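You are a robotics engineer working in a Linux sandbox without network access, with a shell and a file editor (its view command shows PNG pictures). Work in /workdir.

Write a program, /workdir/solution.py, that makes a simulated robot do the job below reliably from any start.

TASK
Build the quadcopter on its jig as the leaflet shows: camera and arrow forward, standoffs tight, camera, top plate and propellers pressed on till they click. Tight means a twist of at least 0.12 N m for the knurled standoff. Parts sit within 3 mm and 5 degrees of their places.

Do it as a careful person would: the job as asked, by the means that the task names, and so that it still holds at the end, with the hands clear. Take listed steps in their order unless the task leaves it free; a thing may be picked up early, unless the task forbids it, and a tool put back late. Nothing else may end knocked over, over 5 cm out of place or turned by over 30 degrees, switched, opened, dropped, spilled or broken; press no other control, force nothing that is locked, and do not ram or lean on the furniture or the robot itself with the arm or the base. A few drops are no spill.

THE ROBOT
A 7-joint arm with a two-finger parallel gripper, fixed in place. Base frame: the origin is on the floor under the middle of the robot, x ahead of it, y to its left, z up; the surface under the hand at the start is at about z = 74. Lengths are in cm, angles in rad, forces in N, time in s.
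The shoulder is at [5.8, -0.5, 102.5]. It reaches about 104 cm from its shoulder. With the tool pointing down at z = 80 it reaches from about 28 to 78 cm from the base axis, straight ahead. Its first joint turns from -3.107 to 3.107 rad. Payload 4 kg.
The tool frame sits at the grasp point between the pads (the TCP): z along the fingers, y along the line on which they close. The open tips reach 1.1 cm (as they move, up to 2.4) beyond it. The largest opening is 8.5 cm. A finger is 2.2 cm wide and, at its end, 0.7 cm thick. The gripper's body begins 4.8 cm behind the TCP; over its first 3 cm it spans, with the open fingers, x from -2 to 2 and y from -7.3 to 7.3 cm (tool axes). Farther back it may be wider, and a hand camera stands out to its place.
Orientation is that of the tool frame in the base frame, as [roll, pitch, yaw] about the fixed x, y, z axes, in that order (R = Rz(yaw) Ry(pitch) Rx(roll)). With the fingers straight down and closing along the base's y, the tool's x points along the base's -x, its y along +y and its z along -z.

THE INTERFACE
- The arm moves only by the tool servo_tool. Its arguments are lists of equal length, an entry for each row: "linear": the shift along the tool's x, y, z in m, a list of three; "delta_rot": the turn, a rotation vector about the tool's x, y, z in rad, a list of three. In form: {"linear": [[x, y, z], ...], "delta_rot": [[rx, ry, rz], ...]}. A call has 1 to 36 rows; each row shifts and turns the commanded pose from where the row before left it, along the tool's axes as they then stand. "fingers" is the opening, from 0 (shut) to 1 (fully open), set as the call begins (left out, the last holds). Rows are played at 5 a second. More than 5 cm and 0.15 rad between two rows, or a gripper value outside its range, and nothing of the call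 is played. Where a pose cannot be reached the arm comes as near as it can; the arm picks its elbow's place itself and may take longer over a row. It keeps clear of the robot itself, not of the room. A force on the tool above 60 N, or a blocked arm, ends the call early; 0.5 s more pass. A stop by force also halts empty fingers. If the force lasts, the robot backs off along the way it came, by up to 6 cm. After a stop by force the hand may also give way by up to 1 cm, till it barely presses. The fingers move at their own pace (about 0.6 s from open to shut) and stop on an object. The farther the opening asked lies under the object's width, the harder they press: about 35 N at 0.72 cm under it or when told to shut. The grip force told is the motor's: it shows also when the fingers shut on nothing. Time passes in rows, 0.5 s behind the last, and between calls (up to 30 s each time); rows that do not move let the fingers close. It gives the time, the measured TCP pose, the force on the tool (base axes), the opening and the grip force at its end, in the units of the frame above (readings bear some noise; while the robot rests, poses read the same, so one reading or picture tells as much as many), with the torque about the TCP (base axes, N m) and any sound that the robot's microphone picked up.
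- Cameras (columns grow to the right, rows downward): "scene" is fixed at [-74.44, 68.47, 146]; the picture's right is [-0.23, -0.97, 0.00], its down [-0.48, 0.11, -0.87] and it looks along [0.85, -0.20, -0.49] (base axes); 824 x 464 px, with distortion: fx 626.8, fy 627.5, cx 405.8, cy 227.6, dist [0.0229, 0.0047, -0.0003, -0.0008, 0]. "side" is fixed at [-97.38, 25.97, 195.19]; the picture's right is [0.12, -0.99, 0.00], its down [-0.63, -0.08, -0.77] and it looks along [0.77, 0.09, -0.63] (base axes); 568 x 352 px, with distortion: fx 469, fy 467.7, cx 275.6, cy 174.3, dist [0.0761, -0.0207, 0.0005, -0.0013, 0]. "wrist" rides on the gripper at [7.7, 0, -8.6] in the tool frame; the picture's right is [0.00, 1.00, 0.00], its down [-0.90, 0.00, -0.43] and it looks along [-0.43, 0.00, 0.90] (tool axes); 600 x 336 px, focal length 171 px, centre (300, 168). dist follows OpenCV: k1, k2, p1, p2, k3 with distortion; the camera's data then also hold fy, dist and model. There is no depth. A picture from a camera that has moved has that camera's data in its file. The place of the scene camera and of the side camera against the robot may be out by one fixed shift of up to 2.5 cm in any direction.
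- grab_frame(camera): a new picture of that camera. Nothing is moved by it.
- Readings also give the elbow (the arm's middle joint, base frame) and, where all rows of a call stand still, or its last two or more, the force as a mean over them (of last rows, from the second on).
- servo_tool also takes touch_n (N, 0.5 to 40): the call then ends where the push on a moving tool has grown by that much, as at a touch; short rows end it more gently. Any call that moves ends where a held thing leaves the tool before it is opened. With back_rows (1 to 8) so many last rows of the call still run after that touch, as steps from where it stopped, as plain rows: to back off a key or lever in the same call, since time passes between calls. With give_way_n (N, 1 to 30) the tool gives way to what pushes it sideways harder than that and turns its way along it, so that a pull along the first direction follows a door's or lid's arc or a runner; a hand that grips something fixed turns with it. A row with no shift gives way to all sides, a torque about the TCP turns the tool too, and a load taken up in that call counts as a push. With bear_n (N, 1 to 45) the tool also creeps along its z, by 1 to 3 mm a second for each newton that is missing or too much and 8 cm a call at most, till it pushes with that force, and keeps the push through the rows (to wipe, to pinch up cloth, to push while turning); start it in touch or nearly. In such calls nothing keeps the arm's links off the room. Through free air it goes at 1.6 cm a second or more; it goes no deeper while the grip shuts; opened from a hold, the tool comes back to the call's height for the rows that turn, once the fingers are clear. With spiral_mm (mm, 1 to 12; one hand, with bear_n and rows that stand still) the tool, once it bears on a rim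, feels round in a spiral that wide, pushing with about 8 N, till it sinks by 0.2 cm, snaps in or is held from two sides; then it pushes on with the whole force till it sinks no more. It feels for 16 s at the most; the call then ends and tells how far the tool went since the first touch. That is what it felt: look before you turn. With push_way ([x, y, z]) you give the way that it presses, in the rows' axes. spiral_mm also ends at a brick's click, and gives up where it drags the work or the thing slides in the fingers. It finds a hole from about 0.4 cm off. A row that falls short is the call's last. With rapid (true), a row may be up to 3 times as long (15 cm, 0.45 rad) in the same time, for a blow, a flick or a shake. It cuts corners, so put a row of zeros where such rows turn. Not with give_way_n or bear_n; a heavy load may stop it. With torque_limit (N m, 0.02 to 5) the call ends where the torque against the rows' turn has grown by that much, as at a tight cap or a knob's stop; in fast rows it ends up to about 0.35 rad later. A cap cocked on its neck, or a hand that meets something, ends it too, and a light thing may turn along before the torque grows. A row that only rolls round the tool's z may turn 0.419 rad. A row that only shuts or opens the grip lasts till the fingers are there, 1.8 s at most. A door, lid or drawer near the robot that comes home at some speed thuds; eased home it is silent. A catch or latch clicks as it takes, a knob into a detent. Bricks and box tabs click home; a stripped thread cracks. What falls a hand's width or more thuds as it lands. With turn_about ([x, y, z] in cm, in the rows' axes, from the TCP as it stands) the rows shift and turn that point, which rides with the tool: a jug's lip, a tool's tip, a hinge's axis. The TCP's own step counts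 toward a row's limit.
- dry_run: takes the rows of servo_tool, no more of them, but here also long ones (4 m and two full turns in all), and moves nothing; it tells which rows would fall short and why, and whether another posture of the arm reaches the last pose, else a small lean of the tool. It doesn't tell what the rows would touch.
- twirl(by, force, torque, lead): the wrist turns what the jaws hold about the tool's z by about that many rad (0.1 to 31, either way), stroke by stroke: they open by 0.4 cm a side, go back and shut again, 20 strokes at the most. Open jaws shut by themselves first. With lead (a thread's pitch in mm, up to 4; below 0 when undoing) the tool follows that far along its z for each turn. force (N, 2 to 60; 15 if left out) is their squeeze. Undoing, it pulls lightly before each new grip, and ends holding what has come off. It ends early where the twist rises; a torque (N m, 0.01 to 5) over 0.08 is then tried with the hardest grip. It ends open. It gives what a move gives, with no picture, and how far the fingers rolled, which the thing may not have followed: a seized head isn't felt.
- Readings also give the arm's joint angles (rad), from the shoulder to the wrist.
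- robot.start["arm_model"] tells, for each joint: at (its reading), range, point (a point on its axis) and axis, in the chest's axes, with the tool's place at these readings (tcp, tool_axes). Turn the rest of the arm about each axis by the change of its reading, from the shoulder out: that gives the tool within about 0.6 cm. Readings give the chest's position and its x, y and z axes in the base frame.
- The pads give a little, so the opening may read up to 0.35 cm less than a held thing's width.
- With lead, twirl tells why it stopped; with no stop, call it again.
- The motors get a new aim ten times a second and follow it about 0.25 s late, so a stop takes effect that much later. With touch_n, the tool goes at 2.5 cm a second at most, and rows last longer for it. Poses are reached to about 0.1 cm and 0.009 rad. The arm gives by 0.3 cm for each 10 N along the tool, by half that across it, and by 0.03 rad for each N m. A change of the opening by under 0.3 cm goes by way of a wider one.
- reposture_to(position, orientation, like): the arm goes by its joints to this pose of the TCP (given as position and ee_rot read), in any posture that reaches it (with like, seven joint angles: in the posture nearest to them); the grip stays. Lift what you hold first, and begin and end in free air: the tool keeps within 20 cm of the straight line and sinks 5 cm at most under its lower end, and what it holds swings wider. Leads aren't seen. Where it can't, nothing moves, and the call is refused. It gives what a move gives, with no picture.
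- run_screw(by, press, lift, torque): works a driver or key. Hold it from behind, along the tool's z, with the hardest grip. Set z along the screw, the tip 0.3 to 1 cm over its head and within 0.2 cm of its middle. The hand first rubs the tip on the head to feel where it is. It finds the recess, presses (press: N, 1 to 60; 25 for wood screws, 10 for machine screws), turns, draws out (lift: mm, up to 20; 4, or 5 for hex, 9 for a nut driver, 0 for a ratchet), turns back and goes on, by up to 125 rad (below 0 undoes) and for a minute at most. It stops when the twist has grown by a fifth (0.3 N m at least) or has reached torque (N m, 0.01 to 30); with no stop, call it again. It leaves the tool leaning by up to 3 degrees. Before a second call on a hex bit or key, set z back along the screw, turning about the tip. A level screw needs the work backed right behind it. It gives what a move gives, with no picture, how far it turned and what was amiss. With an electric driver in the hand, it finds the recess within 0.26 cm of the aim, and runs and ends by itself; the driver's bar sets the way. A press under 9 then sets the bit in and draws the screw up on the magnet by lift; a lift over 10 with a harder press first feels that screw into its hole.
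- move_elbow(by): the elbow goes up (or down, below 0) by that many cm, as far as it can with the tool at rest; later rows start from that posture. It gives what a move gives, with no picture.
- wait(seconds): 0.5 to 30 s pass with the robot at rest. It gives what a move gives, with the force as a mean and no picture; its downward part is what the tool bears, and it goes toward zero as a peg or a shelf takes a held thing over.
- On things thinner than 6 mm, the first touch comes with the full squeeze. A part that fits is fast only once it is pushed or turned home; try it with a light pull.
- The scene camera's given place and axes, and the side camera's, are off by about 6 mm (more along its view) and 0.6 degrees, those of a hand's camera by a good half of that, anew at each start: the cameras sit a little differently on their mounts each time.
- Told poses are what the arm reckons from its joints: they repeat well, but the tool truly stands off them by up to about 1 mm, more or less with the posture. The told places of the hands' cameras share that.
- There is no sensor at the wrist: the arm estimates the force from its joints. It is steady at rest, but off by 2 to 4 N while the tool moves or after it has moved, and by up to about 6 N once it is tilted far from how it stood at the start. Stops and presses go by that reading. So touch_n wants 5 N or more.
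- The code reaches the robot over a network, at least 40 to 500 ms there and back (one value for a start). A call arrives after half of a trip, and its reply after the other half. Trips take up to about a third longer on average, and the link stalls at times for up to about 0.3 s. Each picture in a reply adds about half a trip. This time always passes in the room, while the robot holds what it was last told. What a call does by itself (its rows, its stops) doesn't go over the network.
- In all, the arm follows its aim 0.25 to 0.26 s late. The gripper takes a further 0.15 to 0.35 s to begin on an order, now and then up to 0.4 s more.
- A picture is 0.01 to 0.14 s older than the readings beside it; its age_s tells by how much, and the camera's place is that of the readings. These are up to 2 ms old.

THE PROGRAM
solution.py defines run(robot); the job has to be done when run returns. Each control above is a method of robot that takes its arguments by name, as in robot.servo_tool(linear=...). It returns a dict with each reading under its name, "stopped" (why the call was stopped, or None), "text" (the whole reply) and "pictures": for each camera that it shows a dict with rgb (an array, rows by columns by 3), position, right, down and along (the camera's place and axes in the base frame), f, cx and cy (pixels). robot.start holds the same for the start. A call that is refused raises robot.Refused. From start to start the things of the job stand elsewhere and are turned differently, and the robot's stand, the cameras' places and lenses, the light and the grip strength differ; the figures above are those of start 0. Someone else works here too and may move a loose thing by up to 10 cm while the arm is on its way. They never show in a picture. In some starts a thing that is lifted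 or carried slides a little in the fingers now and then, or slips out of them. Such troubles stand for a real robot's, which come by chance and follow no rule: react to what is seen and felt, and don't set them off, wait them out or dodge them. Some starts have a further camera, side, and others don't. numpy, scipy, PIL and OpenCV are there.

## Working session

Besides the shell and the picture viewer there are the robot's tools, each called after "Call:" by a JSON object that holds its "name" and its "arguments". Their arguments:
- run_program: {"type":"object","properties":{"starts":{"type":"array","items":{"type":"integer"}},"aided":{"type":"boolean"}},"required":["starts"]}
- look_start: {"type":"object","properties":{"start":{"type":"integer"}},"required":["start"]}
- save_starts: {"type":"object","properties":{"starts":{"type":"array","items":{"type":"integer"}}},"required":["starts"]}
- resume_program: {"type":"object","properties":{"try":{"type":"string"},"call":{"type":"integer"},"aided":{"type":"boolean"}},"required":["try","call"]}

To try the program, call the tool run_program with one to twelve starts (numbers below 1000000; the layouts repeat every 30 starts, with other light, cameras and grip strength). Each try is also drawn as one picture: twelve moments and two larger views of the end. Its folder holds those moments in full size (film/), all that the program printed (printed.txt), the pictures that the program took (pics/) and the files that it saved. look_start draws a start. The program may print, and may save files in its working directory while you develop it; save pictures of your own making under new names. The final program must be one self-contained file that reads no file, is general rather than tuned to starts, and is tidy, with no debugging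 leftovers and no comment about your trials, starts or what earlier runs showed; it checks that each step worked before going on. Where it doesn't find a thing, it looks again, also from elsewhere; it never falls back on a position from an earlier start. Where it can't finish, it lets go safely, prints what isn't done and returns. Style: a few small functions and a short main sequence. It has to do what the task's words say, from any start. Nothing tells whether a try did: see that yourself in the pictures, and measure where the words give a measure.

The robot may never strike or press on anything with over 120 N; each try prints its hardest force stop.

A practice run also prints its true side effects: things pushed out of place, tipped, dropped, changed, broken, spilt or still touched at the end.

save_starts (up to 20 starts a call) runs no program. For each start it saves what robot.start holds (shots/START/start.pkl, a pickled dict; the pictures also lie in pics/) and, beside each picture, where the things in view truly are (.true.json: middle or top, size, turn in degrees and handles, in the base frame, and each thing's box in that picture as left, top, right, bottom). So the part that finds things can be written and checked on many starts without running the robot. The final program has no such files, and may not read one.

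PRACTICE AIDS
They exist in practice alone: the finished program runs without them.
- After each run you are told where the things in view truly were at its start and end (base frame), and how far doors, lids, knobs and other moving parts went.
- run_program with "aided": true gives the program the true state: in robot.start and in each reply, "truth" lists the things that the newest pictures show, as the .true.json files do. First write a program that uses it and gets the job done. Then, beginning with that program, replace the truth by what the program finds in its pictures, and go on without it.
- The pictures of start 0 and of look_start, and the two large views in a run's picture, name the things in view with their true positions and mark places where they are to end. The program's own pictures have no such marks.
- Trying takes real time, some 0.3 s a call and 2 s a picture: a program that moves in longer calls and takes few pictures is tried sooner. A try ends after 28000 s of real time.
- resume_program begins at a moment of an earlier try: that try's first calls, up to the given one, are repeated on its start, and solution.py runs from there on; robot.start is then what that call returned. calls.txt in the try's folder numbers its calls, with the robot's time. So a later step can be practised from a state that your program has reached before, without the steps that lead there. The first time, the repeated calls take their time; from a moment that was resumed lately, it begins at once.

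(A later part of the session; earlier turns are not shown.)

```bash
cd /workdir/runs; for s in 4 6 7 9 14 24 26; do echo "--- $s"; grep -E '!!|not found|wide|recentre|travel short|thud|spot taken|look round|refused|leaflet|calibr|bear' 014_start$s/log.txt | cut -c1-210; done
```

```text
--- 4
[7] calibrated (51.8 -14.9 74.02 y180 t0) [1.4 1.6 -2.2 0.1 0.3 -0.1] [-0.3  1.   0. ] [0.71 0.53 0.8  0.82 0.79 0.79 0.82]
[22] leaflet (-16.6 11.9 0.00 y5 t0) missing [] weak [('standoff', np.float64(0.29)), ('speed controller', np.float64(0.2)), ('flight controller', np.float64(0.29))]
[72] !! no way to take the part 
[75] look round [-3. 41.  1.] [('camera', 0.57), ('clamp ', 0.74), ('top pl', 0.76)]
[86]  recentre [ 0.06 -0.15] 0.02
[144]  bear 15 {} [-6.  2. 16.] heard: snap
[160]  bear 15 {} [-1. -1. 14.] heard: snap
--- 6
[7] calibrated (50.8 36.7 73.99 y-135 t0) [-0.5 -1.3 -4.5 0.3 0.3 0.4] [ 0.  -0.9  0. ] [0.58 0.57 0.74 0.73 0.6  0.77 0.77]
[22] leaflet (-18.4 6.4 0.00 y-3 t0) missing [] weak []
[72]  bear 10 {'spiral_mm': 3} [0. 2. 2.] the tool went since the first touch: [-0.11, -0.19, -0.07] / stopped in row 3: it sank and bears again, or is held from two sides
[92]  not found standoff (16.7 -41.4 0.02 y-98 t1) T(1 -1 0 t0)
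[95] look round [ 17. -41.   2.] [('red pr', 0.69), ('stando', 0.45)]
[105]   wide 0.49 0.49
[117]  bear 20 {'spiral_mm': 3} [-1.  0.  4.] the tool went since the first touch: [-0.14, -0.31, -0.54] / stopped in row 3: it sank and bears again, or is held from two sides
[118]  bear 20 {'spiral_mm': 3} [-1.  0.  4.] the tool went since the first touch: [-0.07, -0.31, -0.54] / stopped in row 3: it sank and bears again, or is held from two sides
[119]  bear 20 {'spiral_mm': 3} [-1.  0.  4.] the tool went since the first touch: [-0.04, -0.36, -0.56] / stopped in row 3: it sank and bears again, or is held from two sides
[119] !! the part does not go on 
[124]  bear 20 {'spiral_mm': 3} [-1.  0.  3.] the tool went since the first touch: [0.18, -0.08, -0.48] / stopped in row 3: it sank and bears again, or is held from two sides
[125]  bear 20 {'spiral_mm': 3} [ 0. -1.  2.] the tool went since the first touch: [-0.01, -0.18, -0.54] / stopped in row 3: it sank and bears again, or is held from two sides
[126]  bear 20 {'spiral_mm': 3} [-1.  2.  4.] the tool went since the first touch: [-0.03, -0.22, -0.55] / stopped in row 3: it sank and bears again, or is held from two sides
[126] !! the part does not go on 
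[131]  bear 20 {'spiral_mm': 3} [-2.  0.  4.] the tool went since the first touch: [0.1, -0.13, -0.86] / heard: snap / stopped in row 3: it sank and bears again, or is held from two sides
[139]  bear 10 {'spiral_mm': 3} [ 2. -0.  3.] the tool went since the first touch: [-0.02, 0.04, -1.95] / stopped in row 3: it sank and bears again, or is held from two sides
[145]  bear 10 {'spiral_mm': 3} [ 1. -1.  4.] the tool went since the first touch: [0.0, -0.21, -1.18] / stopped in row 3: it sank and bears again, or is held from two sides
[169]  bear 15 {} [-4. -2. 15.] heard: snap
--- 7
[7] calibrated (40.1 47.3 73.98 y-135 t0) [-4.2 -2.4 2.6 0.1 0.3 -0.1] [-1.   0.7  0. ] [0.7  0.8  0.87 0.9  0.86 0.91 0.89]
[22] leaflet (-21.8 -4.6 -0.00 y-1 t0) missing [] weak []
[32]  spot taken (18.0 -42.0 0.00 y80 t0) stopped in row 4: TOUCH
[79]   wide 0.37 0.37
[80]   wide 0.52 0.59
[90]   wide 0.26 0.27
[91]   wide 0.44 0.54
[100] !! the fingers met something 
[103] look round [-32.  48.   1.] [('stando', 0.41)]
[105] !! no way to take the part 
[108] look round [-19.  45.   1.] [('blue p', 0.74), ('stando', 0.45)]
[110] !! no way to take the part 
[113] look round [-20.  44.   1.] [('stando', 0.38)]
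[115] !! no way to take the part 
[118] look round [-20.  44.   1.] [('stando', 0.39)]
[121] !! the grip has the wrong width 
[124] look round [-32.  48.   1.] []
[127] look round [-9.  5.  2.] [('speed ', 0.7)]
[130] look round [ 6. 15.  4.] [('speed ', 0.72), ('flight', 0.28), ('camera', 0.46)]
[133] look round [17. 57.  1.] [('top pl', 0.73)]
[148] leaflet (-21.8 -4.6 -0.00 y-1 t0) missing [] weak []
[195]  bear 15 {} [-4. -5. 16.] heard: snap
[211]  bear 15 {} [-1. -5. 15.] heard: snap
--- 9
[7] calibrated (47.2 33.1 74.03 y-135 t0) [0.2 1.2 -1.9 -0.3 0.2 0.1] [-0.9 -0.5  0. ] [0.71 0.6  0.86 0.91 0.73 0.86 0.84]
[22] leaflet (-19.0 -1.9 0.00 y-1 t0) missing [] weak [('blue arm', np.float64(0.23))]
[25] !! the part slipped out 
[28] look round [-7.  1.  1.] [('red pr', 0.49), ('speed ', 0.73), ('blue a', 0.27)]
[42] !! the part slipped out 
[45] look round [-10. -27.   1.] [('red ar', 0.63), ('red ar', 0.6), ('red pr', 0.7), ('blue a', 0.45), ('stando', 0.64), ('stando', 0.55)]
[69] !! the part slipped out stopped in row 12: the held thing left the tool
[72] look round [  4. -10.   1.] [('red ar', 0.54), ('red pr', 0.71), ('blue p', 0.76), ('stando', 0.66), ('stando', 0.55)]
[100]   wide 0.37 0.58
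[123]  bear 20 {'spiral_mm': 3} [ 0. -0.  1.] the tool went since the first touch: [0.08, -0.06, -0.34] / heard: snap / stopped in row 3: it sank and bears again, or is held from two sides
[143]   wide 0.55 0.55
[161]  bear 15 {} [-3. -1. 15.] heard: snap
--- 14
[7] calibrated (51.8 -0.0 74.00 y180 t0) [2.4 -0.2 5.5 -0.0 0.1 0.4] [1.3 0.6 0. ] [0.66 0.66 0.87 0.87 0.81 0.86 0.89]
[22] leaflet (-20.4 -8.7 0.00 y-18 t0) missing [] weak [('flight controller', np.float64(0.26))]
[54]   wide 0.42 0.51
[57] travel short out of reach, approached as far as the arm can: row 9 (row 9: joint 7 at its end (1 is at the shoulder); short by 0.3 cm and 0.122 rad) [ 1.66  1.44  1.87  1.34  1.64 -1.88 -3.06]
[109]  bear 20 {'spiral_mm': 3} [-1. -0.  1.] the tool went since the first touch: [-0.04, -0.05, -0.08] / heard: snap / stopped in row 3: it sank and bears again, or is held from two sides
[145]  bear 15 {} [-7.  2. 14.] heard: snap
--- 24
[7] calibrated (56.8 5.0 73.98 y180 t0) [-3.1 -2.9 2.5 0.2 -0.4 -0.1] [-0.9  0.9  0. ] [0.69 0.61 0.86 0.79 0.74 0.85 0.85]
[22] leaflet (-21.0 -1.8 0.00 y-1 t0) missing [('flight controller', 1)] weak []
[86] !! the part slipped out stopped in row 28: the held thing left the tool
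[89] look round [  1. -11.   1.] [('red pr', 0.33), ('blue p', 0.37), ('stando', 0.66)]
[111]  bear 20 {'spiral_mm': 3} [1. 0. 1.] the tool went since the first touch: [0.0, 0.13, -0.58] / stopped in row 3: it sank and bears again, or is held from two sides
[112]  bear 20 {'spiral_mm': 3} [ 1. -0. -1.] the tool went since the first touch: [-0.01, 0.01, -0.85] / heard: snap / stopped in row 3: it sank and bears again, or is held from two sides
[130]   wide 0.52 0.52
[138]   wide 0.48 0.48
[138] travel short out of reach, approached as far as the arm can: row 2 (row 2: the arm would meet the robot's body; short by 0.8 cm and 0.035 rad) [ 1.74  0.79 -0.26  2.46 -1.45 -1.25  1.42]
[158]  bear 15 {} [-4. -1. 16.] heard: snap
[166]   wide 0.53 0.53
[171] !! the part slipped out stopped in row 5: the held thing left the tool
[174] look round [ 16. -42.   1.] [('blue p', 0.76)]
[179]  bear 15 {} [-3. -1. 15.] heard: snap
--- 26
[7] calibrated (47.2 40.2 73.96 y-135 t0) [-3.7 -0.5 -3.7 -0.1 0.2 0.1] [0.8 0.2 0. ] [0.54 0.47 0.79 0.8  0.52 0.79 0.79]
[22] leaflet (-15.2 -4.8 0.00 y1 t0) missing [('flight controller', 1)] weak [('blue arm', np.float64(0.23)), ('red propeller', np.float64(0.18))]
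[26]   wide 0.46 0.59
[88]  not found standoff (-24.4 -29.9 0.03 y63 t3) T(0 -1 0 t0)
[91] look round [-24. -30.   2.] [('stando', 0.19)]
[93]  not found standoff (-24.7 -29.8 0.03 y125 t3) T(-2 -3 0 t0)
[96] look round [-25. -30.   2.] [('stando', 0.17)]
[98]  not found standoff (-24.4 -29.8 0.02 y-5 t2) T(-0 -1 0 t0)
[101] look round [-24. -30.   2.] [('stando', 0.17)]
[103]  not found standoff (-24.5 -29.8 0.03 y55 t3) T(-0 -1 0 t0)
[106] look round [-24. -30.   2.] [('stando', 0.14)]
[108]  not found standoff (-24.4 -29.8 0.03 y42 t3) T(0 -1 0 t0)
[111] look round [-24. -30.   2.] [('stando', 0.15)]
[113]  not found standoff (-24.4 -29.8 0.03 y76 t3) T(0 -1 0 t0)
[116] look round [-24. -30.   2.] [('stando', 0.13)]
[118]  not found standoff (-24.4 -29.8 0.03 y176 t3) T(-0 -0 0 t0)
[121] look round [-24. -30.   2.] [('stando', 0.2)]
[123]  not found standoff (-24.4 -29.9 0.02 y-159 t2) T(0 -1 0 t0)
[126] look round [-24. -30.   2.] [('stando', 0.14)]
[128]  not found standoff (-24.3 -29.7 0.03 y144 t3) T(0 0 0 t0)
[131] look round [-24. -30.   2.] [('stando', 0.15)]
[133]  not found standoff (-24.4 -29.8 0.04 y144 t3) T(0 -1 0 t0)
[136] look round [-24. -30.   2.] [('stando', 0.15)]
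[138]  not found standoff (-24.4 -29.8 3.27 y-126 t176) T(-1 -2 -0 t0)
[141] look round [-24. -30.   2.] [('stando', 0.15)]
[143]  not found standoff (-24.4 -29.8 0.04 y31 t3) T(0 -0 0 t0)
[146] look round [-24. -30.   2.] [('stando', 0.21)]
[150]   wide 0.36 0.70
[179]  bear 20 {'spiral_mm': 3} [ 0. -1. -1.] the tool went since the first touch: [-0.03, -0.06, -0.32] / heard: snap / stopped in row 3: it sank and bears again, or is held from two sides
[190]   wide 0.40 0.40
[191]   wide 0.45 0.49
[197]   wide 0.52 0.53
[205]  bear 15 {} [-2. -2. 15.] heard: snap
[215] travel short out of reach, approached as far as the arm can: row 16 (row 16: joint 7 at its end (1 is at the shoulder); short by 0.4 cm and 0.122 rad) [ 0.92  1.38  1.77  1.24  1.69 -1.82 -3.06]
[218]  bear 15 {} [-5. -3. 16.] heard: snap
[234]  bear 15 {} [-4. -2. 14.] heard: snap
```

```bash
cd /workdir/runs; cut -c1-170 014_start14/log.txt
```

```text
[1] jig 0.66 (51.8 0.4 74.43 y-180 t0)
[7] calibrated (51.8 -0.0 74.00 y180 t0) [2.4 -0.2 5.5 -0.0 0.1 0.4] [1.3 0.6 0. ] [0.66 0.66 0.87 0.87 0.81 0.86 0.89]
[22] leaflet (-20.4 -8.7 0.00 y-18 t0) missing [] weak [('flight controller', np.float64(0.26))]
[22] == bottom plate t 71 cpu 18
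[24]  fit red arm (-7.1 -0.6 0.56 y-35 t0) sup 0.80 T(-1 1 0 t0)
[24]  plan aside at 10.6 -0.0 2.5 w 1.8 lean 0 cost 0.33
[25]  hover col 0.75 sup 0.73 n 214
[25]  fit red arm (-7.1 -0.6 0.60 y-35 t0) sup 0.81 T(-1 1 0 t0)
[25]  shut 1.84 of 1.82 [-3.  1.  0.]
[26]  held [0.2 -0.5 0.4 0.1 -0.5 -0.0] sup 0.83 w 1.84 T(-1 0 0 t0)
[27]  held [-0.1 -0.1 0.0 -0.3 0.2 0.0] sup 0.91 w 1.84 T(-0 1 1 t1)
[27]  aside (3.1 37.2 -0.00 y-22 t0) [0.5 0.3 -0.7 0.3 0.2 0.1] [-1.  2. -1.]
[29]  fit red propeller (8.0 6.2 0.63 y-4 t0) sup 0.92 
[29]  plan aside at 0.0 -0.0 2.5 w 1.8 lean 0 cost 0.03
[30]  hover col 0.84 sup 0.93 n 213
[30]  fit red propeller (8.0 6.2 0.62 y-4 t0) sup 0.93 
[30]  shut 1.77 of 1.80 [-1.  1. -1.]
[31]  held [-0.3 0.2 -0.0 -0.1 0.2 0.0] sup 0.92 w 1.77 
[32]  held [0.0 0.0 0.1 -0.2 -0.1 -0.0] sup 0.81 w 1.77 
[32]  aside (14.0 43.0 0.00 y-42 t0) [-0.4 -0.9 -0.1 0.0 0.1 -0.1] [-1.  1.  1.]
[34]  fit bottom plate (3.8 22.4 0.27 y-146 t3) sup 0.57 T(1 0 -0 t3)
[34]  plan direct at 3.2 0.0 3.6 w 6.8 lean 0 cost 0.05
[35]  hover col 0.94 sup 0.47 n 253
[35]  fit bottom plate (3.8 22.4 0.32 y-146 t3) sup 0.56 T(0 0 -1 t3)
[35]  shut 6.76 of 6.76 [-2.  0. -1.]
[36]  held [-0.4 0.3 0.5 0.2 0.1 0.1] sup 0.86 w 6.76 T(0 1 0 t3)
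[37]  held [-0.2 -0.1 0.3 -0.2 -0.0 0.0] sup 0.73 w 6.76 T(1 -0 0 t0)
[37]  down [0.4 0.3 -0.3 0.2 -0.2 -0.0] [-2.  1.  0.] 
[38]  end [0.3 -0.4 -1.2 0.7 0.0 -0.0] sup 0.83 col 0.89 T(0 0 -0 t0)
[38] == blue arm t 192 cpu 22
[40]  fit blue arm (8.7 13.1 0.20 y-179 t15) sup 0.67 T(-0 0 -1 t11)
[40]  plan direct at 14.0 -0.0 3.2 w 2.8 lean 0 cost 0.78
[41]  hover col 0.76 sup 0.57 n 265
[41]  fit blue arm (8.7 13.1 0.24 y-179 t13) sup 0.69 T(-0 -0 -1 t11)
[41]  shut 2.79 of 2.82 [-0.  1. -1.]
[42]  held [-0.1 0.4 0.5 1.5 2.0 -0.2] sup 0.93 w 2.79 T(-0 -0 0 t11)
[43]  held [0.2 0.0 -0.2 -0.2 -0.4 0.0] sup 0.86 w 2.79 T(-0 0 -0 t1)
[43]  down [-0.5 0.4 -0.1 -0.2 -0.1 0.2] [ 0.  0. -0.] stopped in row 21: TOUCH
[44]  end [-0.3 0.5 -0.3 -1.3 -0.5 -0.3] sup 0.78 col 0.77 T(-1 1 0 t0)
[44] == red arm t 231 cpu 24
[46]  fit red arm (15.9 -27.6 0.51 y-173 t0) sup 0.87 T(-0 1 0 t0)
[46]  plan direct at 14.0 0.0 3.2 w 2.8 lean 0 cost 0.69
[47]  hover col 0.80 sup 0.91 n 228
[47]  fit red arm (15.9 -27.6 0.53 y-173 t0) sup 0.88 T(-0 1 -0 t0)
[47]  shut 2.79 of 2.82 [-1.  0.  0.]
[48]  held [0.1 -0.2 0.2 -0.1 0.0 0.3] sup 0.94 w 2.79 T(-0 0 -0 t0)
[49]  held [-0.1 0.0 0.2 0.1 0.0 0.0] sup 0.95 w 2.79 T(0 1 0 t0)
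[49]  down [0.7 0.6 -0.2 0.0 0.0 0.1] [-2.  0.  2.] 
[50]  end [0.7 0.3 -0.2 -0.3 1.0 0.4] sup 0.84 col 0.67 T(1 1 0 t0)
[50] == blue arm t 265 cpu 24
[52]  fit blue arm (-6.9 -20.5 0.96 y5 t97) sup 0.70 T(0 0 0 t96)
[52]  plan aside at 9.5 -1.8 0.4 w 0.7 lean 90 cost 1.63
[53]  hover col 0.47 sup 0.50 n 125
[53]  fit blue arm (-6.9 -20.5 0.96 y5 t96) sup 0.66 T(0 -0 0 t96)
[53]  shut 0.84 of 0.73 [-0.  0. -0.]
[54]   wide 0.42 0.51
[54]  held [-4.2 0.1 4.2 -1.5 -1.9 -0.3] sup 0.64 w 0.84 T(4 0 3 t96)
[55]  held [0.4 0.1 -0.1 0.5 -0.1 0.3] sup 0.80 w 0.84 T(-5 1 2 t30)
[55]  aside (19.9 -57.9 0.53 y120 t28) [-0.1 0.1 1.9 -0.4 0.6 -0.1] [0. 2. 3.]
[57]  fit blue arm (21.9 -57.0 0.01 y134 t0) sup 0.81 T(-1 0 0 t0)
[57]  plan direct at 7.8 0.0 2.4 w 1.8 lean 0 cost 0.30
[57] travel short out of reach, approached as far as the arm can: row 9 (row 9: joint 7 at its end (1 is at the shoulder); short by 0.3 cm and 0.122 rad) [ 1.66  1.44  1.
[58]  hover col 0.75 sup 0.79 n 221
[58]  fit blue arm (21.9 -57.0 0.01 y134 t0) sup 0.85 T(-1 0 0 t0)
[58]  shut 1.84 of 1.82 [-3.  1. -0.]
[59]  held [-0.0 -0.1 -0.1 0.1 0.1 0.2] sup 0.86 w 1.84 T(0 1 0 t0)
[60]  held [-0.1 0.1 -0.4 0.4 -0.6 -0.1] sup 0.84 w 1.84 T(-0 1 -0 t0)
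[60]  down [0.5 -0.6 1.3 -0.4 0.2 0.4] [-2.  2.  0.] stopped in row 21: TOUCH
[61]  end [1.3 0.8 2.8 1.1 -1.4 0.1] sup 0.82 col 0.78 T(-0 0 0 t0)
[63]  end [0.3 -0.1 0.5 -0.1 -0.1 0.2] sup 0.79 col 0.77 T(-0 0 0 t0)
[63] == red arm t 366 cpu 28
[65]  fit red arm (3.1 37.2 -0.01 y-22 t0) sup 0.88 T(-0 1 0 t0)
[65]  plan direct at 7.8 -0.0 2.4 w 1.8 lean 0 cost 0.00
[66]  hover col 0.86 sup 0.77 n 214
[66]  fit red arm (3.1 37.2 -0.01 y-22 t0) sup 0.86 T(-0 1 0 t0)
[66]  shut 1.88 of 1.82 [-2.  1. -1.]
[67]  held [-0.7 0.7 0.3 0.6 -0.4 -0.2] sup 0.88 w 1.88 T(0 -0 0 t0)
[68]  held [-1.1 0.0 0.7 0.3 0.1 0.0] sup 0.87 w 1.88 T(1 -0 1 t0)
[68]  down [-0.4 -0.1 -1.3 0.3 0.1 0.2] [-0.  1. -0.] stopped in row 21: TOUCH
[69]  end [0.3 -1.3 -0.1 -0.0 0.5 0.3] sup 0.86 col 0.66 T(-0 -1 0 t0)
[69] == clamp plate t 403 cpu 28
[71]  fit clamp plate (-8.5 32.5 1.43 y-179 t14) sup 0.67 T(0 1 0 t14)
[71]  plan direct at -0.0 1.4 3.0 w 3.3 lean 0 cost 0.42
[72]  hover col 0.91 sup 0.73 n 276
[72]  fit clamp plate (-8.5 32.5 1.42 y-179 t14) sup 0.70 T(1 1 0 t14)
[72]  shut 3.36 of 3.33 [-2. -0.  0.]
[73]  held [-0.5 0.5 0.6 -0.4 -0.2 0.3] sup 0.82 w 3.36 T(-0 1 1 t14)
[74]  held [-0.1 -0.1 0.1 -0.2 -0.0 -0.1] sup 0.86 w 3.36 T(-0 -0 1 t0)
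[74]  down [0.8 -0.6 -0.2 -0.1 -0.0 0.0] [-2.  1.  3.] 
[75]  end [-0.2 -0.6 -0.6 -0.4 -3.9 -1.4] sup 0.52 col 0.87 T(0 -1 0 t0)
[75] == standoff t 447 cpu 29
[77]  fit standoff (-10.9 -37.8 0.01 y126 t1) sup 0.91 T(-0 1 0 t0)
[77]  plan direct at -0.0 -0.0 4.3 w 1.6 lean 0 cost 0.01
[78]  hover col 0.57 sup 0.78 n 61
[78]  fit standoff (-10.9 -37.8 0.01 y122 t0) sup 0.88 T(-0 1 0 t0)
[78]  shut 1.60 of 1.60 [-1.  1. -0.]
[79]  held [0.0 -0.0 0.6 0.1 -0.7 0.0] sup 0.82 w 1.60 T(-0 1 -0 t0)
[80]  held [0.1 -0.1 0.1 0.2 1.1 -0.1] sup 0.68 w 1.60 T(-0 -0 1 t1)
[80]  down [-0.3 0.2 5.3 0.2 0.1 0.2] [-2.  0.  1.] stopped in row 18: TOUCH
[80]  twirl [-0.3 -0.1 4.6 - fingers rolled: 17.628 / strokes: 6
[80]  twirl [-0.6 0.5 3.8 0. fingers rolled: 15.708 / strokes: 6
[80]  twirl [-0.6 0.1 4.1 -0 fingers rolled: 5.55 / strokes: 4 / stopped: the twist at the wrist rose to the torque asked for
[81]  end [-0.0 -0.1 0.8 -0.4 0.3 -0.0] sup 0.72 col 0.57 T(-0 1 0 t0)
[81] == standoff t 656 cpu 30
[83]  fit standoff (-18.1 -39.8 0.01 y147 t0) sup 0.88 T(-0 1 0 t0)
[83]  plan aside at -0.1 -0.1 4.4 w 1.6 lean 10 cost 0.46
[84]  hover col 0.53 sup 0.80 n 60
[84]  fit standoff (-18.1 -39.8 0.01 y148 t0) sup 0.88 T(0 1 0 t0)
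[84]  shut 1.60 of 1.60 [-1.  1.  0.]
[85]  held [-0.1 1.1 0.2 -0.8 -0.7 -0.3] sup 0.79 w 1.60 T(0 1 0 t1)
[86]  held [-0.1 0.1 0.2 -0.1 0.1 -0.0] sup 0.79 w 1.60 T(-0 0 1 t1)
[86]  aside (2.0 -46.0 0.00 y179 t0) [0.7 0.1 -0.4 0.2 -0.3 -0.1] [-2. -0. -1.]
[88]  fit standoff (1.9 -46.0 0.01 y13 t0) sup 0.91 T(-0 1 0 t0)
[88]  plan direct at 0.0 0.0 4.3 w 1.6 lean 0 cost 0.00
[89]  hover col 0.68 sup 0.86 n 61
[89]  fit standoff (1.9 -46.0 0.01 y5 t0) sup 0.92 T(-0 1 0 t0)
[89]  shut 1.60 of 1.60 [-3.  2. -1.]
[90]  held [0.2 0.5 0.6 0.1 -0.6 0.0] sup 0.82 w 1.60 T(-1 1 0 t0)
[91]  held [0.1 0.1 0.1 -0.3 0.7 -0.0] sup 0.64 w 1.60 T(-0 0 0 t1)
[91]  down [0.2 0.0 4.8 0.1 -0.1 -0.0] [-1.  1.  1.] stopped in row 18: TOUCH
[91]  twirl [0.4 0.4 3.2 -0. fingers rolled: 17.977 / strokes: 6
[91]  twirl [-0.1 -0.0 2.3 - fingers rolled: 15.708 / strokes: 6
[91]  twirl [-1.0 -0.6 2.2 0 fingers rolled: 4.067 / strokes: 4 / stopped: the twist at the wrist rose to the torque asked for
[92]  end [-0.9 -0.2 0.2 -0.5 -0.5 -0.1] sup 0.65 col 0.55 T(-1 -0 0 t0)
[92] == standoff t 896 cpu 32
[94]  fit standoff (17.4 -44.8 0.01 y180 t0) sup 0.91 T(-0 0 0 t0)
[94]  plan direct at -0.0 -0.0 4.3 w 1.6 lean 0 cost 0.00
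[95]  hover col 0.67 sup 0.88 n 47
[95]  fit standoff (17.4 -44.8 0.01 y179 t0) sup 0.90 T(-0 0 0 t0)
[95]  shut 1.48 of 1.60 [-0.  0. -0.]
[96]  held [-0.1 0.6 0.4 -0.5 -0.8 -0.0] sup 0.86 w 1.48 T(-1 0 1 t1)
[97]  held [0.1 0.1 0.0 0.1 1.2 0.0] sup 0.81 w 1.48 T(-1 0 1 t0)
[97]  down [0.2 -0.5 5.0 0.1 -0.1 -0.0] [-0.  0.  0.] stopped in row 18: TOUCH
[97]  twirl [-0.6 1.2 3.4 1. fingers rolled: 17.453 / strokes: 6
[97]  twirl [0.3 0.8 2.1 0.2 fingers rolled: 15.708 / strokes: 6
[97]  twirl [0.5 -0.5 1.6 0. fingers rolled: 4.957 / strokes: 4 / stopped: the twist at the wrist rose to the torque asked for
[98]  end [0.1 0.2 0.0 0.8 1.8 -0.1] sup 0.82 col 0.63 T(0 0 0 t0)
[98] == standoff t 1104 cpu 32
[100]  fit standoff (8.4 -50.2 0.01 y-72 t0) sup 0.87 T(-1 0 0 t0)
[100]  plan direct at 0.0 0.0 4.3 w 1.6 lean 0 cost 0.00
[101]  hover col 0.56 sup 0.72 n 60
[101]  fit standoff (8.4 -50.1 0.01 y-86 t0) sup 0.86 T(-1 1 0 t0)
[101]  shut 1.56 of 1.60 [-3.  1.  0.]
[102]  held [-0.3 -0.0 0.4 0.0 -0.9 -0.0] sup 0.82 w 1.56 T(-0 1 1 t0)
[103]  held [0.3 0.0 -0.1 0.0 1.1 0.0] sup 0.66 w 1.56 T(-0 0 -0 t1)
[103]  down [0.4 -0.0 5.5 0.1 -0.2 0.0] [-1. -0. -0.] stopped in row 18: TOUCH
[103]  twirl [-1.0 -0.0 3.2 - fingers rolled: 17.977 / strokes: 6
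[103]  twirl [-1.9 0.3 2.1 -0 fingers rolled: 15.708 / strokes: 6
[103]  twirl [1.0 -1.3 1.5 -0 fingers rolled: 4.503 / strokes: 4 / stopped: the twist at the wrist rose to the torque asked for
[104]  end [0.1 1.2 -0.2 1.4 -0.1 0.1] sup 0.68 col 0.42 T(1 0 0 t0)
[104] == camera t 1311 cpu 33
[106]  fit camera (3.2 42.2 0.01 y154 t1) sup 0.82 T(0 1 1 t0)
[106]  plan direct at 0.6 0.0 3.2 w 3.0 lean 0 cost 1.05
[107]  hover col 0.79 sup 0.77 n 140
[107]  fit camera (3.3 42.2 -0.01 y155 t0) sup 0.82 T(-0 1 1 t0)
[107]  shut 3.08 of 3.04 [-1. -1.  1.]
[108]  held [-0.5 -0.4 -0.1 -1.1 0.3 -0.8] sup 0.84 w 3.08 T(-1 -1 1 t0)
[109]  held [0.6 -0.0 -0.8 0.1 4.5 -0.0] sup 0.88 w 3.08 T(0 -0 -1 t1)
[109]  down [0.7 0.6 8.1 -0.0 -0.0 0.0] [-1. -1. -0.] stopped in row 5: TOUCH
[109]   ~ heard: snap t 1344.9
[109]  bear 20 {'spiral_mm': 3} [-1. -0.  1.] the tool went since the first touch: [-0.04, -0.05, -0.08] / heard: snap / stopped in row 3: it sank and bears again, or is 
[109]  after [-0.5 0.1 0.6 1.0 -0.4 -0.1]
[110]  end [-0.5 -0.2 1.1 -1.4 -1.6 0.4] sup 0.86 col 0.74 T(-0 -0 1 t0)
[110] == speed controller t 1350 cpu 33
[112]  fit speed controller (8.3 18.3 1.24 y2 t0) sup 0.88 T(-0 -0 -0 t0)
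[112]  plan direct at 0.0 -0.0 2.3 w 3.7 lean 0 cost 0.30
[113]  hover col 0.90 sup 0.87 n 139
[113]  fit speed controller (8.4 18.3 1.24 y2 t0) sup 0.88 T(-0 0 -0 t0)
[113]  shut 3.69 of 3.70 [-1. -0.  1.]
[114]  held [-0.3 0.2 0.7 -0.6 -1.1 -0.0] sup 0.80 w 3.69 T(0 0 1 t1)
[115]  held [0.6 -0.0 -0.8 -0.2 0.1 -0.1] sup 0.75 w 3.69 T(-1 1 -0 t1)
[115]  down [0.4 -0.0 0.8 0.0 0.1 0.0] [-1. -1.  0.] stopped in row 12: TOUCH
[116]  end [0.0 0.2 0.6 0.2 -0.3 -0.1] sup 0.83 col 0.93 T(0 0 0 t0)
[116] == flight controller t 1382 cpu 34
[118]  fit flight controller (8.2 25.9 1.19 y2 t0) sup 0.72 T(-0 0 0 t0)
[118]  plan direct at 0.0 -0.0 2.3 w 3.7 lean 0 cost 0.30
[119]  hover col 0.61 sup 0.68 n 201
[119]  fit flight controller (8.2 25.9 1.21 y2 t0) sup 0.74 T(-0 0 -0 t0)
[119]  shut 3.69 of 3.70 [-1. -0.  0.]
[120]  held [-0.3 0.1 0.6 -0.0 0.6 0.2] sup 0.65 w 3.69 T(1 0 0 t0)
[121]  held [0.4 -0.1 -0.5 0.3 -0.2 0.1] sup 0.72 w 3.69 T(-0 1 0 t1)
[121]  down [-0.1 -0.1 0.8 -0.2 0.2 0.1] [-2. -1.  3.] 
[122]  end [0.2 -0.2 1.3 0.7 1.2 -0.5] sup 0.81 col 0.61 T(0 0 1 t0)
[122] == top plate t 1413 cpu 35
[124]  fit top plate (-10.9 45.1 -0.01 y1 t0) sup 0.96 T(0 -0 2 t0)
[124]  plan direct at 0.1 -0.0 2.7 w 4.0 lean 10 cost 0.71
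[125]  hover col 0.77 sup 0.86 n 173
[125]  fit top plate (-10.9 45.1 -0.01 y1 t0) sup 0.94 T(0 -0 2 t0)
[125]  shut 3.91 of 4.00 [-1.  1. -0.]
[126]  held [-0.9 0.1 0.7 0.2 0.1 0.2] sup 0.85 w 3.91 T(1 0 2 t0)
[127]  held [0.3 0.0 -0.2 0.0 -0.0 0.0] sup 0.67 w 3.91 T(-1 1 1 t1)
[127]   ~ heard: snap t 1444.1
[127]  down [0.7 0.0 0.7 0.2 0.1 -0.1] [ 1.  0. -0.] heard: snap / stopped in row 6: TOUCH
[128]  end [0.5 0.2 0.6 -0.4 -0.0 0.1] sup 0.88 col 0.85 T(0 -0 2 t0)
[128] == blue propeller t 1449 cpu 35
[130]  motor [0.3 0.3 0.5 -0.0 -0.0 -0.4] sup 0.85
[132]  fit blue propeller (18.4 -2.9 0.51 y-4 t0) sup 0.94 T(-0 -0 -1 t0)
[132]  plan direct at -0.0 -0.0 2.5 w 1.8 lean 0 cost 0.00
[133]  hover col 0.87 sup 0.83 n 225
[133]  fit blue propeller (18.4 -2.9 0.51 y-4 t0) sup 0.92 T(-0 -0 -1 t0)
[133]  shut 1.81 of 1.80 [-1.  1.  1.]
[134]  held [0.3 0.0 -1.0 -0.3 -0.4 0.1] sup 0.88 w 1.81 T(0 -0 -1 t0)
[135]  held [0.8 0.1 -0.8 0.8 0.9 0.1] sup 0.81 w 1.81 T(-1 -0 -2 t0)
[135]   ~ heard: snap t 1482.5
[135]  down [0.8 0.1 0.1 0.3 -0.1 0.1] [-2.  0.  6.] heard: snap
[136]  end [1.4 0.7 2.4 3.4 1.9 0.6] sup 0.86 col 0.91 T(-0 -0 -1 t0)
[138]  end [-0.2 -1.0 -0.9 0.3 0.2 0.1] sup 0.90 col 0.82 T(-0 -0 -1 t0)
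[138] == red propeller t 1492 cpu 36
[140]  motor [1.4 1.0 0.1 -0.0 -0.0 1.3] sup 0.85
[142]  fit red propeller (20.2 -11.7 0.37 y-93 t24) sup 0.89 T(0 1 -1 t25)
[142]  plan direct at 0.2 -0.1 2.9 w 1.8 lean 20 cost 1.73
[143]  hover col 0.92 sup 0.79 n 197
[143]  fit red propeller (20.3 -11.7 0.37 y-93 t24) sup 0.89 T(0 1 -1 t25)
[143]  shut 1.77 of 1.80 [-1.  0. -0.]
[144]  held [-0.8 -0.1 1.0 0.0 -2.4 -1.1] sup 0.93 w 1.77 T(0 1 1 t25)
[145]  held [-0.1 0.1 0.2 0.3 -2.4 -1.2] sup 0.83 w 1.77 T(1 -1 1 t3)
[145]  down [-0.1 1.4 -1.4 0.2 0.2 -0.0] [-2.  0.  1.] 
[145]   ~ heard: snap t 1531.0
[145]  bear 15 {} [-7.  2. 14.] heard: snap
[145]  pressed [0.1 1.2 -3.1 0.3 -0.2 0.3]
[146]  end [0.5 -0.1 -1.3 0.8 0.1 -2.0] sup 0.93 col 0.74 T(1 0 -1 t0)
[146] == blue propeller t 1536 cpu 37
[148]  motor [0.2 -0.1 0.1 0.0 -0.0 0.1] sup 0.78
[150]  fit blue propeller (23.8 14.9 -0.00 y87 t0) sup 0.94 
[150]  plan direct at 0.0 0.0 2.5 w 1.8 lean 0 cost 0.00
[151]  hover col 0.79 sup 0.88 n 224
[151]  fit blue propeller (23.8 14.9 -0.00 y87 t0) sup 0.93 
[151]  shut 1.81 of 1.80 [-0. -0.  1.]
[152]  held [0.2 -0.3 -0.5 0.2 -0.1 0.0] sup 0.88 w 1.81 
[153]  held [0.4 0.0 -0.7 0.0 -0.2 -0.0] sup 0.77 w 1.81 
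[153]   ~ heard: snap t 1572.3
[153]  down [0.4 0.4 -0.3 -0.1 0.1 -0.2] [-0. -0.  4.] heard: snap
[154]  end [0.2 0.6 0.6 -0.7 -0.6 -0.0] sup 0.76 col 0.90 
[154] == red propeller t 1576 cpu 37
[156]  motor [-0.8 -1.6 0.2 -0.0 0.0 0.8] sup 0.83
[158]  fit red propeller (14.0 43.1 -0.01 y-42 t0) sup 0.92 
[158]  plan direct at -0.0 -0.0 2.5 w 1.8 lean 0 cost 0.00
[159]  hover col 0.60 sup 0.80 n 225
[159]  fit red propeller (14.0 43.1 -0.01 y-42 t0) sup 0.89 
[159]  shut 1.81 of 1.80 [-1. -0. -1.]
[160]  held [0.1 -0.1 -0.4 -0.0 -0.1 -0.1] sup 0.83 w 1.81 
[161]  held [0.9 0.1 -0.8 -0.3 0.2 0.0] sup 0.82 w 1.81 
[161]   ~ heard: snap t 1610.9
[161]  down [0.3 -0.1 -0.0 0.1 0.0 -0.1] [ 0. -1.  5.] heard: snap
[162]  end [1.3 -2.1 3.0 -2.8 1.5 -0.2] sup 0.84 col 0.73 
[164]  end [-0.7 -0.2 -1.0 -0.7 0.9 0.1] sup 0.90 col 0.72 
```

```bash
cd /workdir/runs; echo 0; grep -v -E 'hover|shut' 014_start0/log.txt | cut -c1-150 | sed -n 1,110p
```

```text
0
[1] jig 0.57 (47.5 40.2 74.48 y-135 t0)
[7] calibrated (47.3 40.2 73.97 y-135 t0) [-1.2 -2.0 4.5 -0.3 0.1 -0.0] [1.  0.6 0. ] [0.57 0.71 0.88 0.89 0.78 0.86 0.87]
[22] leaflet (-19.3 3.8 0.00 y4 t0) missing [('flight controller', 1)] weak []
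[22] == bottom plate t 60 cpu 17
[24]  fit blue arm (2.5 -12.3 0.63 y145 t0) sup 0.90 T(-1 0 0 t0)
[24]  plan aside at 7.8 -0.0 2.4 w 1.8 lean 0 cost 0.28
[25]  fit blue arm (2.6 -12.3 0.59 y145 t0) sup 0.87 T(-1 0 0 t0)
[26]  held [0.5 0.7 -0.2 -0.4 -0.3 0.4] sup 0.88 w 1.88 T(0 0 0 t0)
[27]  held [0.0 0.0 0.2 -0.1 -0.2 -0.0] sup 0.88 w 1.88 T(-0 0 1 t1)
[27]  aside (20.9 -52.2 0.00 y158 t0) [-1.2 1.2 -0.3 0.3 -0.3 -0.4] [-1.  1.  3.]
[29]  fit blue propeller (2.4 7.4 0.55 y124 t0) sup 0.96 T(-1 -0 0 t0)
[29]  plan aside at -0.0 0.0 2.5 w 1.8 lean 0 cost 0.00
[30]  fit blue propeller (2.4 7.4 0.57 y124 t0) sup 0.94 T(-1 -0 -0 t0)
[31]  held [0.5 0.8 -0.7 -0.2 -0.3 0.2] sup 0.92 w 1.76 T(-1 1 -0 t0)
[32]  held [0.0 0.0 -0.3 -0.0 0.3 -0.1] sup 0.89 w 1.76 T(-1 1 -0 t0)
[32]  aside (1.0 22.0 0.00 y83 t0) [0.1 0.5 0.7 0.2 -0.1 -0.3] [-1.  1.  2.]
[34]  fit red propeller (13.2 -8.1 0.23 y-35 t14) sup 0.91 
[34]  plan aside at 0.0 0.0 3.2 w 1.8 lean 0 cost 0.89
[35]  fit red propeller (13.2 -8.1 0.23 y-35 t15) sup 0.91 
[36]  held [-0.5 0.1 0.1 0.4 -1.1 0.4] sup 0.91 w 1.80 
[37]  held [-0.1 0.0 0.1 -0.1 0.2 -0.1] sup 0.83 w 1.80 
[37]  aside (4.0 -15.0 0.00 y2 t0) [-0.9 -0.3 0.1 0.3 0.2 0.2] [-1. -0.  2.]
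[39]  fit bottom plate (-9.6 20.4 1.28 y178 t13) sup 0.79 T(-1 0 1 t13)
[39]  plan direct at -3.2 0.0 3.6 w 6.8 lean 0 cost 0.55
[40]  fit bottom plate (-9.6 20.3 1.26 y178 t13) sup 0.76 T(-1 0 1 t13)
[41]  held [-0.2 0.3 -0.3 -0.3 0.2 -0.0] sup 0.87 w 6.76 T(-0 1 0 t13)
[42]  held [0.1 0.1 0.1 0.2 -0.0 0.0] sup 0.86 w 6.76 T(-1 0 1 t0)
[42]  down [-0.0 0.2 0.3 0.1 -0.2 -0.3] [-1.  2.  5.] 
[43]  end [0.2 0.5 -0.5 0.1 -0.3 -0.1] sup 0.91 col 0.96 T(-1 0 -0 t0)
[43] == blue arm t 203 cpu 22
[45]  fit blue arm (12.5 -18.9 2.08 y-148 t10) sup 0.76 T(-0 0 1 t10)
[45]  plan direct at 14.0 -0.0 3.2 w 2.8 lean 0 cost 0.69
[46]  fit blue arm (12.5 -18.9 2.07 y-148 t10) sup 0.81 T(-0 0 1 t10)
[47]  held [-0.1 0.8 -0.5 0.3 0.3 0.1] sup 0.93 w 2.76 T(0 0 1 t9)
[48]  held [0.0 0.1 -0.2 -0.1 -0.1 -0.0] sup 0.89 w 2.76 T(-1 0 0 t0)
[48]  down [0.9 -0.6 0.8 -0.0 -0.2 -0.2] [-2.  0.  2.] stopped in row 21: TOUCH
[49]  end [-0.1 -0.4 -1.0 0.1 -0.2 0.1] sup 0.78 col 0.47 T(-1 -1 1 t0)
[49] == red arm t 240 cpu 24
[51]  fit red arm (21.1 -3.2 1.01 y92 t97) sup 0.65 T(-1 0 0 t96)
[51]  plan aside at 9.6 1.9 0.4 w 0.7 lean 90 cost 1.61
[52]  fit red arm (21.1 -3.2 1.03 y92 t98) sup 0.64 T(-1 0 0 t96)
[53]  held [0.2 0.4 -0.3 0.5 1.1 -0.1] sup 0.64 w 0.84 T(-0 -0 -1 t97)
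[54]  held [-0.0 -0.0 -0.0 -0.1 0.6 -0.0] sup 0.73 w 0.84 T(-0 1 -0 t29)
[54]  aside (19.1 52.7 0.33 y-132 t29) [-0.9 0.6 2.0 -0.5 -0.3 -0.1] [-4. -0.  5.]
[56]  fit red arm (1.7 -45.9 0.00 y-169 t0) sup 0.89 T(-1 -0 0 t0)
[56]  plan direct at 7.5 0.0 2.6 w 1.8 lean 20 cost 1.74
[57]  fit red arm (1.7 -45.9 0.00 y-169 t0) sup 0.89 T(-1 -0 0 t0)
[58]  held [0.1 0.6 -0.7 -0.1 0.2 -0.1] sup 0.88 w 1.84 T(-1 -0 -0 t0)
[59]  held [-0.2 0.0 0.4 0.1 0.9 0.0] sup 0.81 w 1.84 T(-0 1 -0 t0)
[59]  down [0.2 0.7 -0.4 0.3 -0.7 -0.2] [1. 0. 5.] 
[60]  end [-0.6 1.0 0.3 1.4 -4.0 0.1] sup 0.86 col 0.66 T(-1 1 0 t0)
[60] == blue arm t 311 cpu 26
[62]  fit blue arm (20.8 -52.3 0.01 y158 t0) sup 0.91 T(-1 -0 0 t0)
[62]  plan direct at 7.8 0.0 2.4 w 1.8 lean 0 cost 0.30
[63]  fit blue arm (20.8 -52.3 0.01 y158 t0) sup 0.91 T(-1 -0 0 t0)
[64]  held [0.1 0.8 -0.2 -0.1 0.1 -0.0] sup 0.85 w 1.84 T(-1 -1 -0 t0)
[64] travel short out of reach, approached as far as the arm can: row 13 (row 13: joint 7 at its end (1 is at the shoulder); short by 3.6 cm and 0.105
[64] refused
[64] !! the arm stopped: None out of reach, approached as far as the arm can: row 1 (row 1: joint 7 at its end (1 is at the shoulder); short by 3.5 cm
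[64]  aside (20.5 -47.8 0.00 y-178 t0) [-0.1 -0.0 0.1 0.0 -0.1 0.2] [-2.  0.  5.]
[66]  fit blue arm (20.5 -47.8 0.01 y-178 t0) sup 0.90 T(-1 0 0 t0)
[66]  plan direct at 7.8 0.0 2.4 w 1.8 lean 0 cost 0.30
[67]  fit blue arm (20.5 -47.8 0.01 y-178 t0) sup 0.88 T(-1 -0 0 t0)
[68]  held [-0.3 0.4 -0.1 -0.0 0.1 -0.2] sup 0.89 w 1.88 T(-1 -1 0 t0)
[68] travel short out of reach, approached as far as the arm can: row 12 (row 12: joint 7 at its end (1 is at the shoulder); short by 0.7 cm and 0.017
[68] refused
[68] !! the arm stopped: None out of reach, approached as far as the arm can: row 1 (row 1: joint 7 at its end (1 is at the shoulder); short by 3.3 cm
[68]  aside (20.4 -47.0 0.00 y-173 t0) [-0.9 -0.5 0.4 0.0 -0.0 0.1] [ 0. -0.  3.]
[70]  fit blue arm (20.5 -47.1 0.01 y-173 t0) sup 0.90 T(-1 -1 0 t0)
[70]  plan direct at 7.8 0.0 2.4 w 1.8 lean 0 cost 0.30
[71]  fit blue arm (20.5 -47.1 0.01 y-173 t0) sup 0.91 T(-1 -1 0 t0)
[72]  held [0.1 0.0 -0.2 -0.0 -0.0 0.3] sup 0.89 w 1.88 T(-1 -1 0 t0)
[72] travel short out of reach, approached as far as the arm can: row 12 (row 12: joint 7 at its end (1 is at the shoulder); short by 1.2 cm and 0.017
[72] refused
[72] !! the arm stopped: None out of reach, approached as far as the arm can: row 1 (row 1: joint 7 at its end (1 is at the shoulder); short by 3.6 cm
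[72]  aside (20.5 -48.6 0.00 y176 t0) [-0.0 1.8 0.3 0.2 0.2 -0.1] [1. 0. 4.]
[74]  fit blue arm (20.3 -48.7 0.01 y176 t0) sup 0.89 T(-1 -0 0 t0)
[74]  plan direct at 7.8 0.0 2.4 w 1.8 lean 0 cost 0.30
[75]  fit blue arm (20.3 -48.7 0.01 y176 t0) sup 0.90 T(-1 -0 0 t0)
[76]  held [0.0 0.5 -0.1 -0.1 0.0 0.0] sup 0.87 w 1.84 T(-1 -0 1 t0)
[76] travel short out of reach, approached as far as the arm can: row 12 (row 12: joint 7 at its end (1 is at the shoulder); short by 0.4 cm and 0.0 r
[76] refused
[76] !! the arm stopped: None out of reach, approached as far as the arm can: row 1 (row 1: joint 7 at its end (1 is at the shoulder); short by 3.6 cm
[76]  aside (20.5 -48.2 0.00 y179 t0) [-0.3 -1.5 -0.1 -0.0 -0.1 0.3] [-0.  1.  4.]
[78]  fit blue arm (20.6 -48.1 0.01 y179 t0) sup 0.88 T(-1 -1 0 t0)
[78]  plan direct at 7.8 0.0 2.4 w 1.8 lean 0 cost 0.30
[79]  fit blue arm (20.6 -48.1 0.01 y179 t0) sup 0.89 T(-1 -1 0 t0)
[80]  held [0.4 0.3 -0.2 -0.1 -0.0 0.0] sup 0.88 w 1.84 T(-1 -1 0 t0)
[80] travel short out of reach, approached as far as the arm can: row 12 (row 12: joint 7 at its end (1 is at the shoulder); short by 0.5 cm and 0.017
[80] refused
[80] !! the arm stopped: None out of reach, approached as far as the arm can: row 1 (row 1: joint 7 at its end (1 is at the shoulder); short by 3.2 cm
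[80]  aside (19.5 -47.0 0.00 y180 t0) [-0.3 0.3 0.1 0.1 0.1 -0.3] [-0. -1.  3.]
[82]  fit blue arm (19.5 -47.1 0.01 y180 t0) sup 0.88 T(-1 -1 0 t0)
[82]  plan direct at 7.8 0.0 2.4 w 1.8 lean 0 cost 0.30
[83]  fit blue arm (19.5 -47.1 0.01 y180 t0) sup 0.89 T(-1 -1 0 t0)
[84]  held [0.2 0.2 -0.2 -0.1 -0.1 0.3] sup 0.88 w 1.84 T(-1 -1 0 t0)
[84] travel short out of reach, approached as far as the arm can: row 12 (row 12: joint 7 at its end (1 is at the shoulder); short by 4.1 cm and 0.087
[84] refused
[84] !! the arm stopped: None out of reach, approached as far as the arm can: row 1 (row 1: joint 7 at its end (1 is at the shoulder); short by 3.4 cm
[84]  aside (20.4 -46.7 0.00 y-171 t0) [0.8 -0.6 0.3 0.1 -0.0 0.1] [-1. -1.  3.]
[86]  fit blue arm (20.4 -46.6 0.01 y-171 t0) sup 0.92 T(-0 -1 0 t0)
[86]  plan direct at 7.8 0.0 2.4 w 1.8 lean 0 cost 0.30
[87]  fit blue arm (20.4 -46.5 0.01 y-171 t0) sup 0.89 T(-0 -1 0 t0)
[88]  held [0.1 -0.2 -0.3 0.1 0.1 0.2] sup 0.88 w 1.84 T(-1 -0 1 t0)
[88] travel short out of reach, approached as far as the arm can: row 11 (row 11: joint 7 at its end (1 is at the shoulder); short by 0.6 cm and 0.017
[88] refused
[88] !! the arm stopped: None out of reach, approached as far as the arm can: row 1 (row 1: joint 7 at its end (1 is at the shoulder); short by 2.9 cm
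[88]  aside (20.0 -50.9 0.00 y160 t0) [0.3 0.3 0.3 -0.0 -0.1 0.0] [-2.  1.  3.]
[90]  fit blue arm (20.0 -50.9 0.01 y160 t0) sup 0.89 T(-1 0 0 t0)
[90]  plan direct at 7.8 0.0 2.4 w 1.8 lean 0 cost 0.30
```

```bash
cd /workdir/runs; echo 5; grep -v -E 'hover|shut' 014_start5/log.txt | cut -c1-170 | tail -42; echo 19; cut -c1-170 014_start19/log.txt | head -14
```

```text
5
[110]  twirl [0.0 0.7 1.1 1.1 fingers rolled: 15.708 / strokes: 6
[110]  twirl [0.4 -0.2 -0.5 - fingers rolled: 5.585 / strokes: 4 / stopped: it turns too hard, or the strokes slip, at about 0.16 N m
[110]  twirl [1.7 1.0 -0.2 0. fingers rolled: 0.977 / strokes: 2 / stopped: the twist at the wrist rose to the torque asked for
[111]  end [0.1 -0.7 -0.7 -0.5 -0.3 0.2] sup 0.61 col 0.44 T(2 -1 0 t0)
[111] == standoff t 1113 cpu 39
[114] look round [-10.  29.   3.] [('speed ', 0.54), ('flight', 0.32)]
[117] look round [ 5. 33.  2.] [('speed ', 0.53), ('flight', 0.31), ('top pl', 0.72)]
[132] leaflet (-21.5 -6.6 0.00 y10 t0) missing [] weak [('flight controller', np.float64(0.29))]
[134]  not found standoff (20.8 -35.1 0.06 y59 t2) T(1 1 -1 t0)
[137] look round [ 21. -35.   2.] [('red pr', 0.8), ('blue p', 0.81), ('stando', 0.59)]
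[139]  not found standoff (20.8 -35.1 0.04 y5 t2) T(1 1 -0 t0)
[142] look round [ 21. -35.   2.] [('red pr', 0.76), ('blue p', 0.77), ('stando', 0.43)]
[144]  not found standoff (20.8 -35.1 0.03 y85 t1) T(1 1 -0 t0)
[147] look round [ 21. -35.   2.] [('red pr', 0.76), ('blue p', 0.71), ('stando', 0.29)]
[149]  not found standoff (20.8 -35.1 0.03 y-55 t1) T(1 1 -0 t0)
[152] look round [ 21. -35.   2.] [('red pr', 0.76), ('blue p', 0.69)]
[155] look round [-10.  29.   3.] [('speed ', 0.65), ('flight', 0.48)]
[158] look round [ 5. 33.  2.] [('speed ', 0.61), ('flight', 0.33), ('top pl', 0.72)]
[173] leaflet (-21.5 -6.6 0.00 y10 t0) missing [] weak [('flight controller', np.float64(0.27))]
[175]  not found standoff (20.8 -35.1 0.06 y-45 t1) T(1 1 -1 t0)
[178] look round [ 21. -35.   2.] [('red pr', 0.84), ('blue p', 0.8), ('stando', 0.54)]
[180]  not found standoff (20.7 -35.1 0.03 y103 t1) T(0 1 -0 t0)
[183] look round [ 21. -35.   2.] [('red pr', 0.79), ('blue p', 0.76), ('stando', 0.46)]
[185]  not found standoff (20.8 -35.1 0.03 y48 t1) T(1 1 -0 t0)
[188] look round [ 21. -35.   2.] [('red pr', 0.76), ('blue p', 0.7), ('stando', 0.31)]
[190]  not found standoff (20.8 -35.1 0.04 y-14 t1) T(1 1 -0 t0)
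[193] look round [ 21. -35.   2.] [('red pr', 0.76), ('blue p', 0.67)]
[196] look round [-10.  29.   3.] [('speed ', 0.56), ('flight', 0.38)]
[199] look round [ 5. 33.  2.] [('speed ', 0.58), ('flight', 0.36), ('top pl', 0.71)]
[214] leaflet (-21.5 -6.6 0.00 y10 t0) missing [] weak []
[216]  not found standoff (20.8 -35.1 0.10 y-41 t1) T(1 1 -1 t0)
[219] look round [ 21. -35.   2.] [('red pr', 0.83), ('blue p', 0.82), ('stando', 0.61)]
[221]  not found standoff (20.7 -35.1 0.04 y11 t1) T(1 1 -0 t0)
[224] look round [ 21. -35.   2.] [('red pr', 0.79), ('blue p', 0.72), ('stando', 0.47)]
[226]  not found standoff (20.8 -35.1 0.04 y64 t2) T(1 1 -0 t0)
[229] look round [ 21. -35.   2.] [('red pr', 0.78), ('blue p', 0.73), ('stando', 0.36)]
[231]  not found standoff (20.8 -35.1 0.06 y116 t1) T(1 1 -1 t0)
[234] look round [ 21. -35.   2.] [('red pr', 0.74), ('blue p', 0.67), ('stando', 0.24)]
[236]  not found standoff (20.7 -35.1 0.07 y3 t1) T(1 0 -1 t0)
[239] look round [ 21. -35.   2.] [('red pr', 0.74), ('blue p', 0.68), ('stando', 0.25)]
[241]  not found standoff (20.6 -35.2 3.65 y-132 t176) T(0 0 -5 t0)
[244] look round [ 21. -35.   2.] [('red pr', 0.77), ('blue p', 0.7), ('stando', 0.33)]
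19
[1] jig 0.58 (51.7 -5.0 73.87 y-180 t0)
[7] calibrated (51.7 -5.0 74.01 y-180 t0) [0.3 -2.2 -2.3 -0.2 0.0 0.1] [-0.9 -0.2  0. ] [0.59 0.54 0.79 0.82 0.68 0.81 0.79]
[22] leaflet (-20.0 -11.8 0.00 y1 t0) missing [] weak [('flight controller', np.float64(0.18))]
[22] == bottom plate t 57 cpu 16
[24]  fit red arm (-5.4 -5.1 0.51 y79 t0) sup 0.86 T(0 -0 1 t0)
[24]  plan aside at 10.6 -0.0 2.5 w 1.8 lean 0 cost 0.41
[25]  hover col 0.83 sup 0.76 n 201
[25]  fit red arm (-5.4 -5.1 0.52 y79 t0) sup 0.82 T(0 -0 1 t0)
[25]  shut 1.84 of 1.82 [ 0. -0.  1.]
[26]  held [0.4 0.2 -0.3 -0.2 -0.9 -0.1] sup 0.82 w 1.84 T(-0 -0 0 t0)
[27]  held [-0.2 -0.0 2.4 0.1 0.8 0.0] sup 0.84 w 1.84 T(-0 -0 0 t1)
[27]  aside (15.4 39.1 -0.00 y-151 t0) [0.9 -0.8 -0.0 0.0 0.0 0.3] [-0. -0.  2.]
[29]  fit red propeller (10.3 -2.1 0.56 y127 t0) sup 0.89 T(1 -1 -0 t0)
[29]  plan aside at 0.0 0.0 2.5 w 1.8 lean 0 cost 0.00
```

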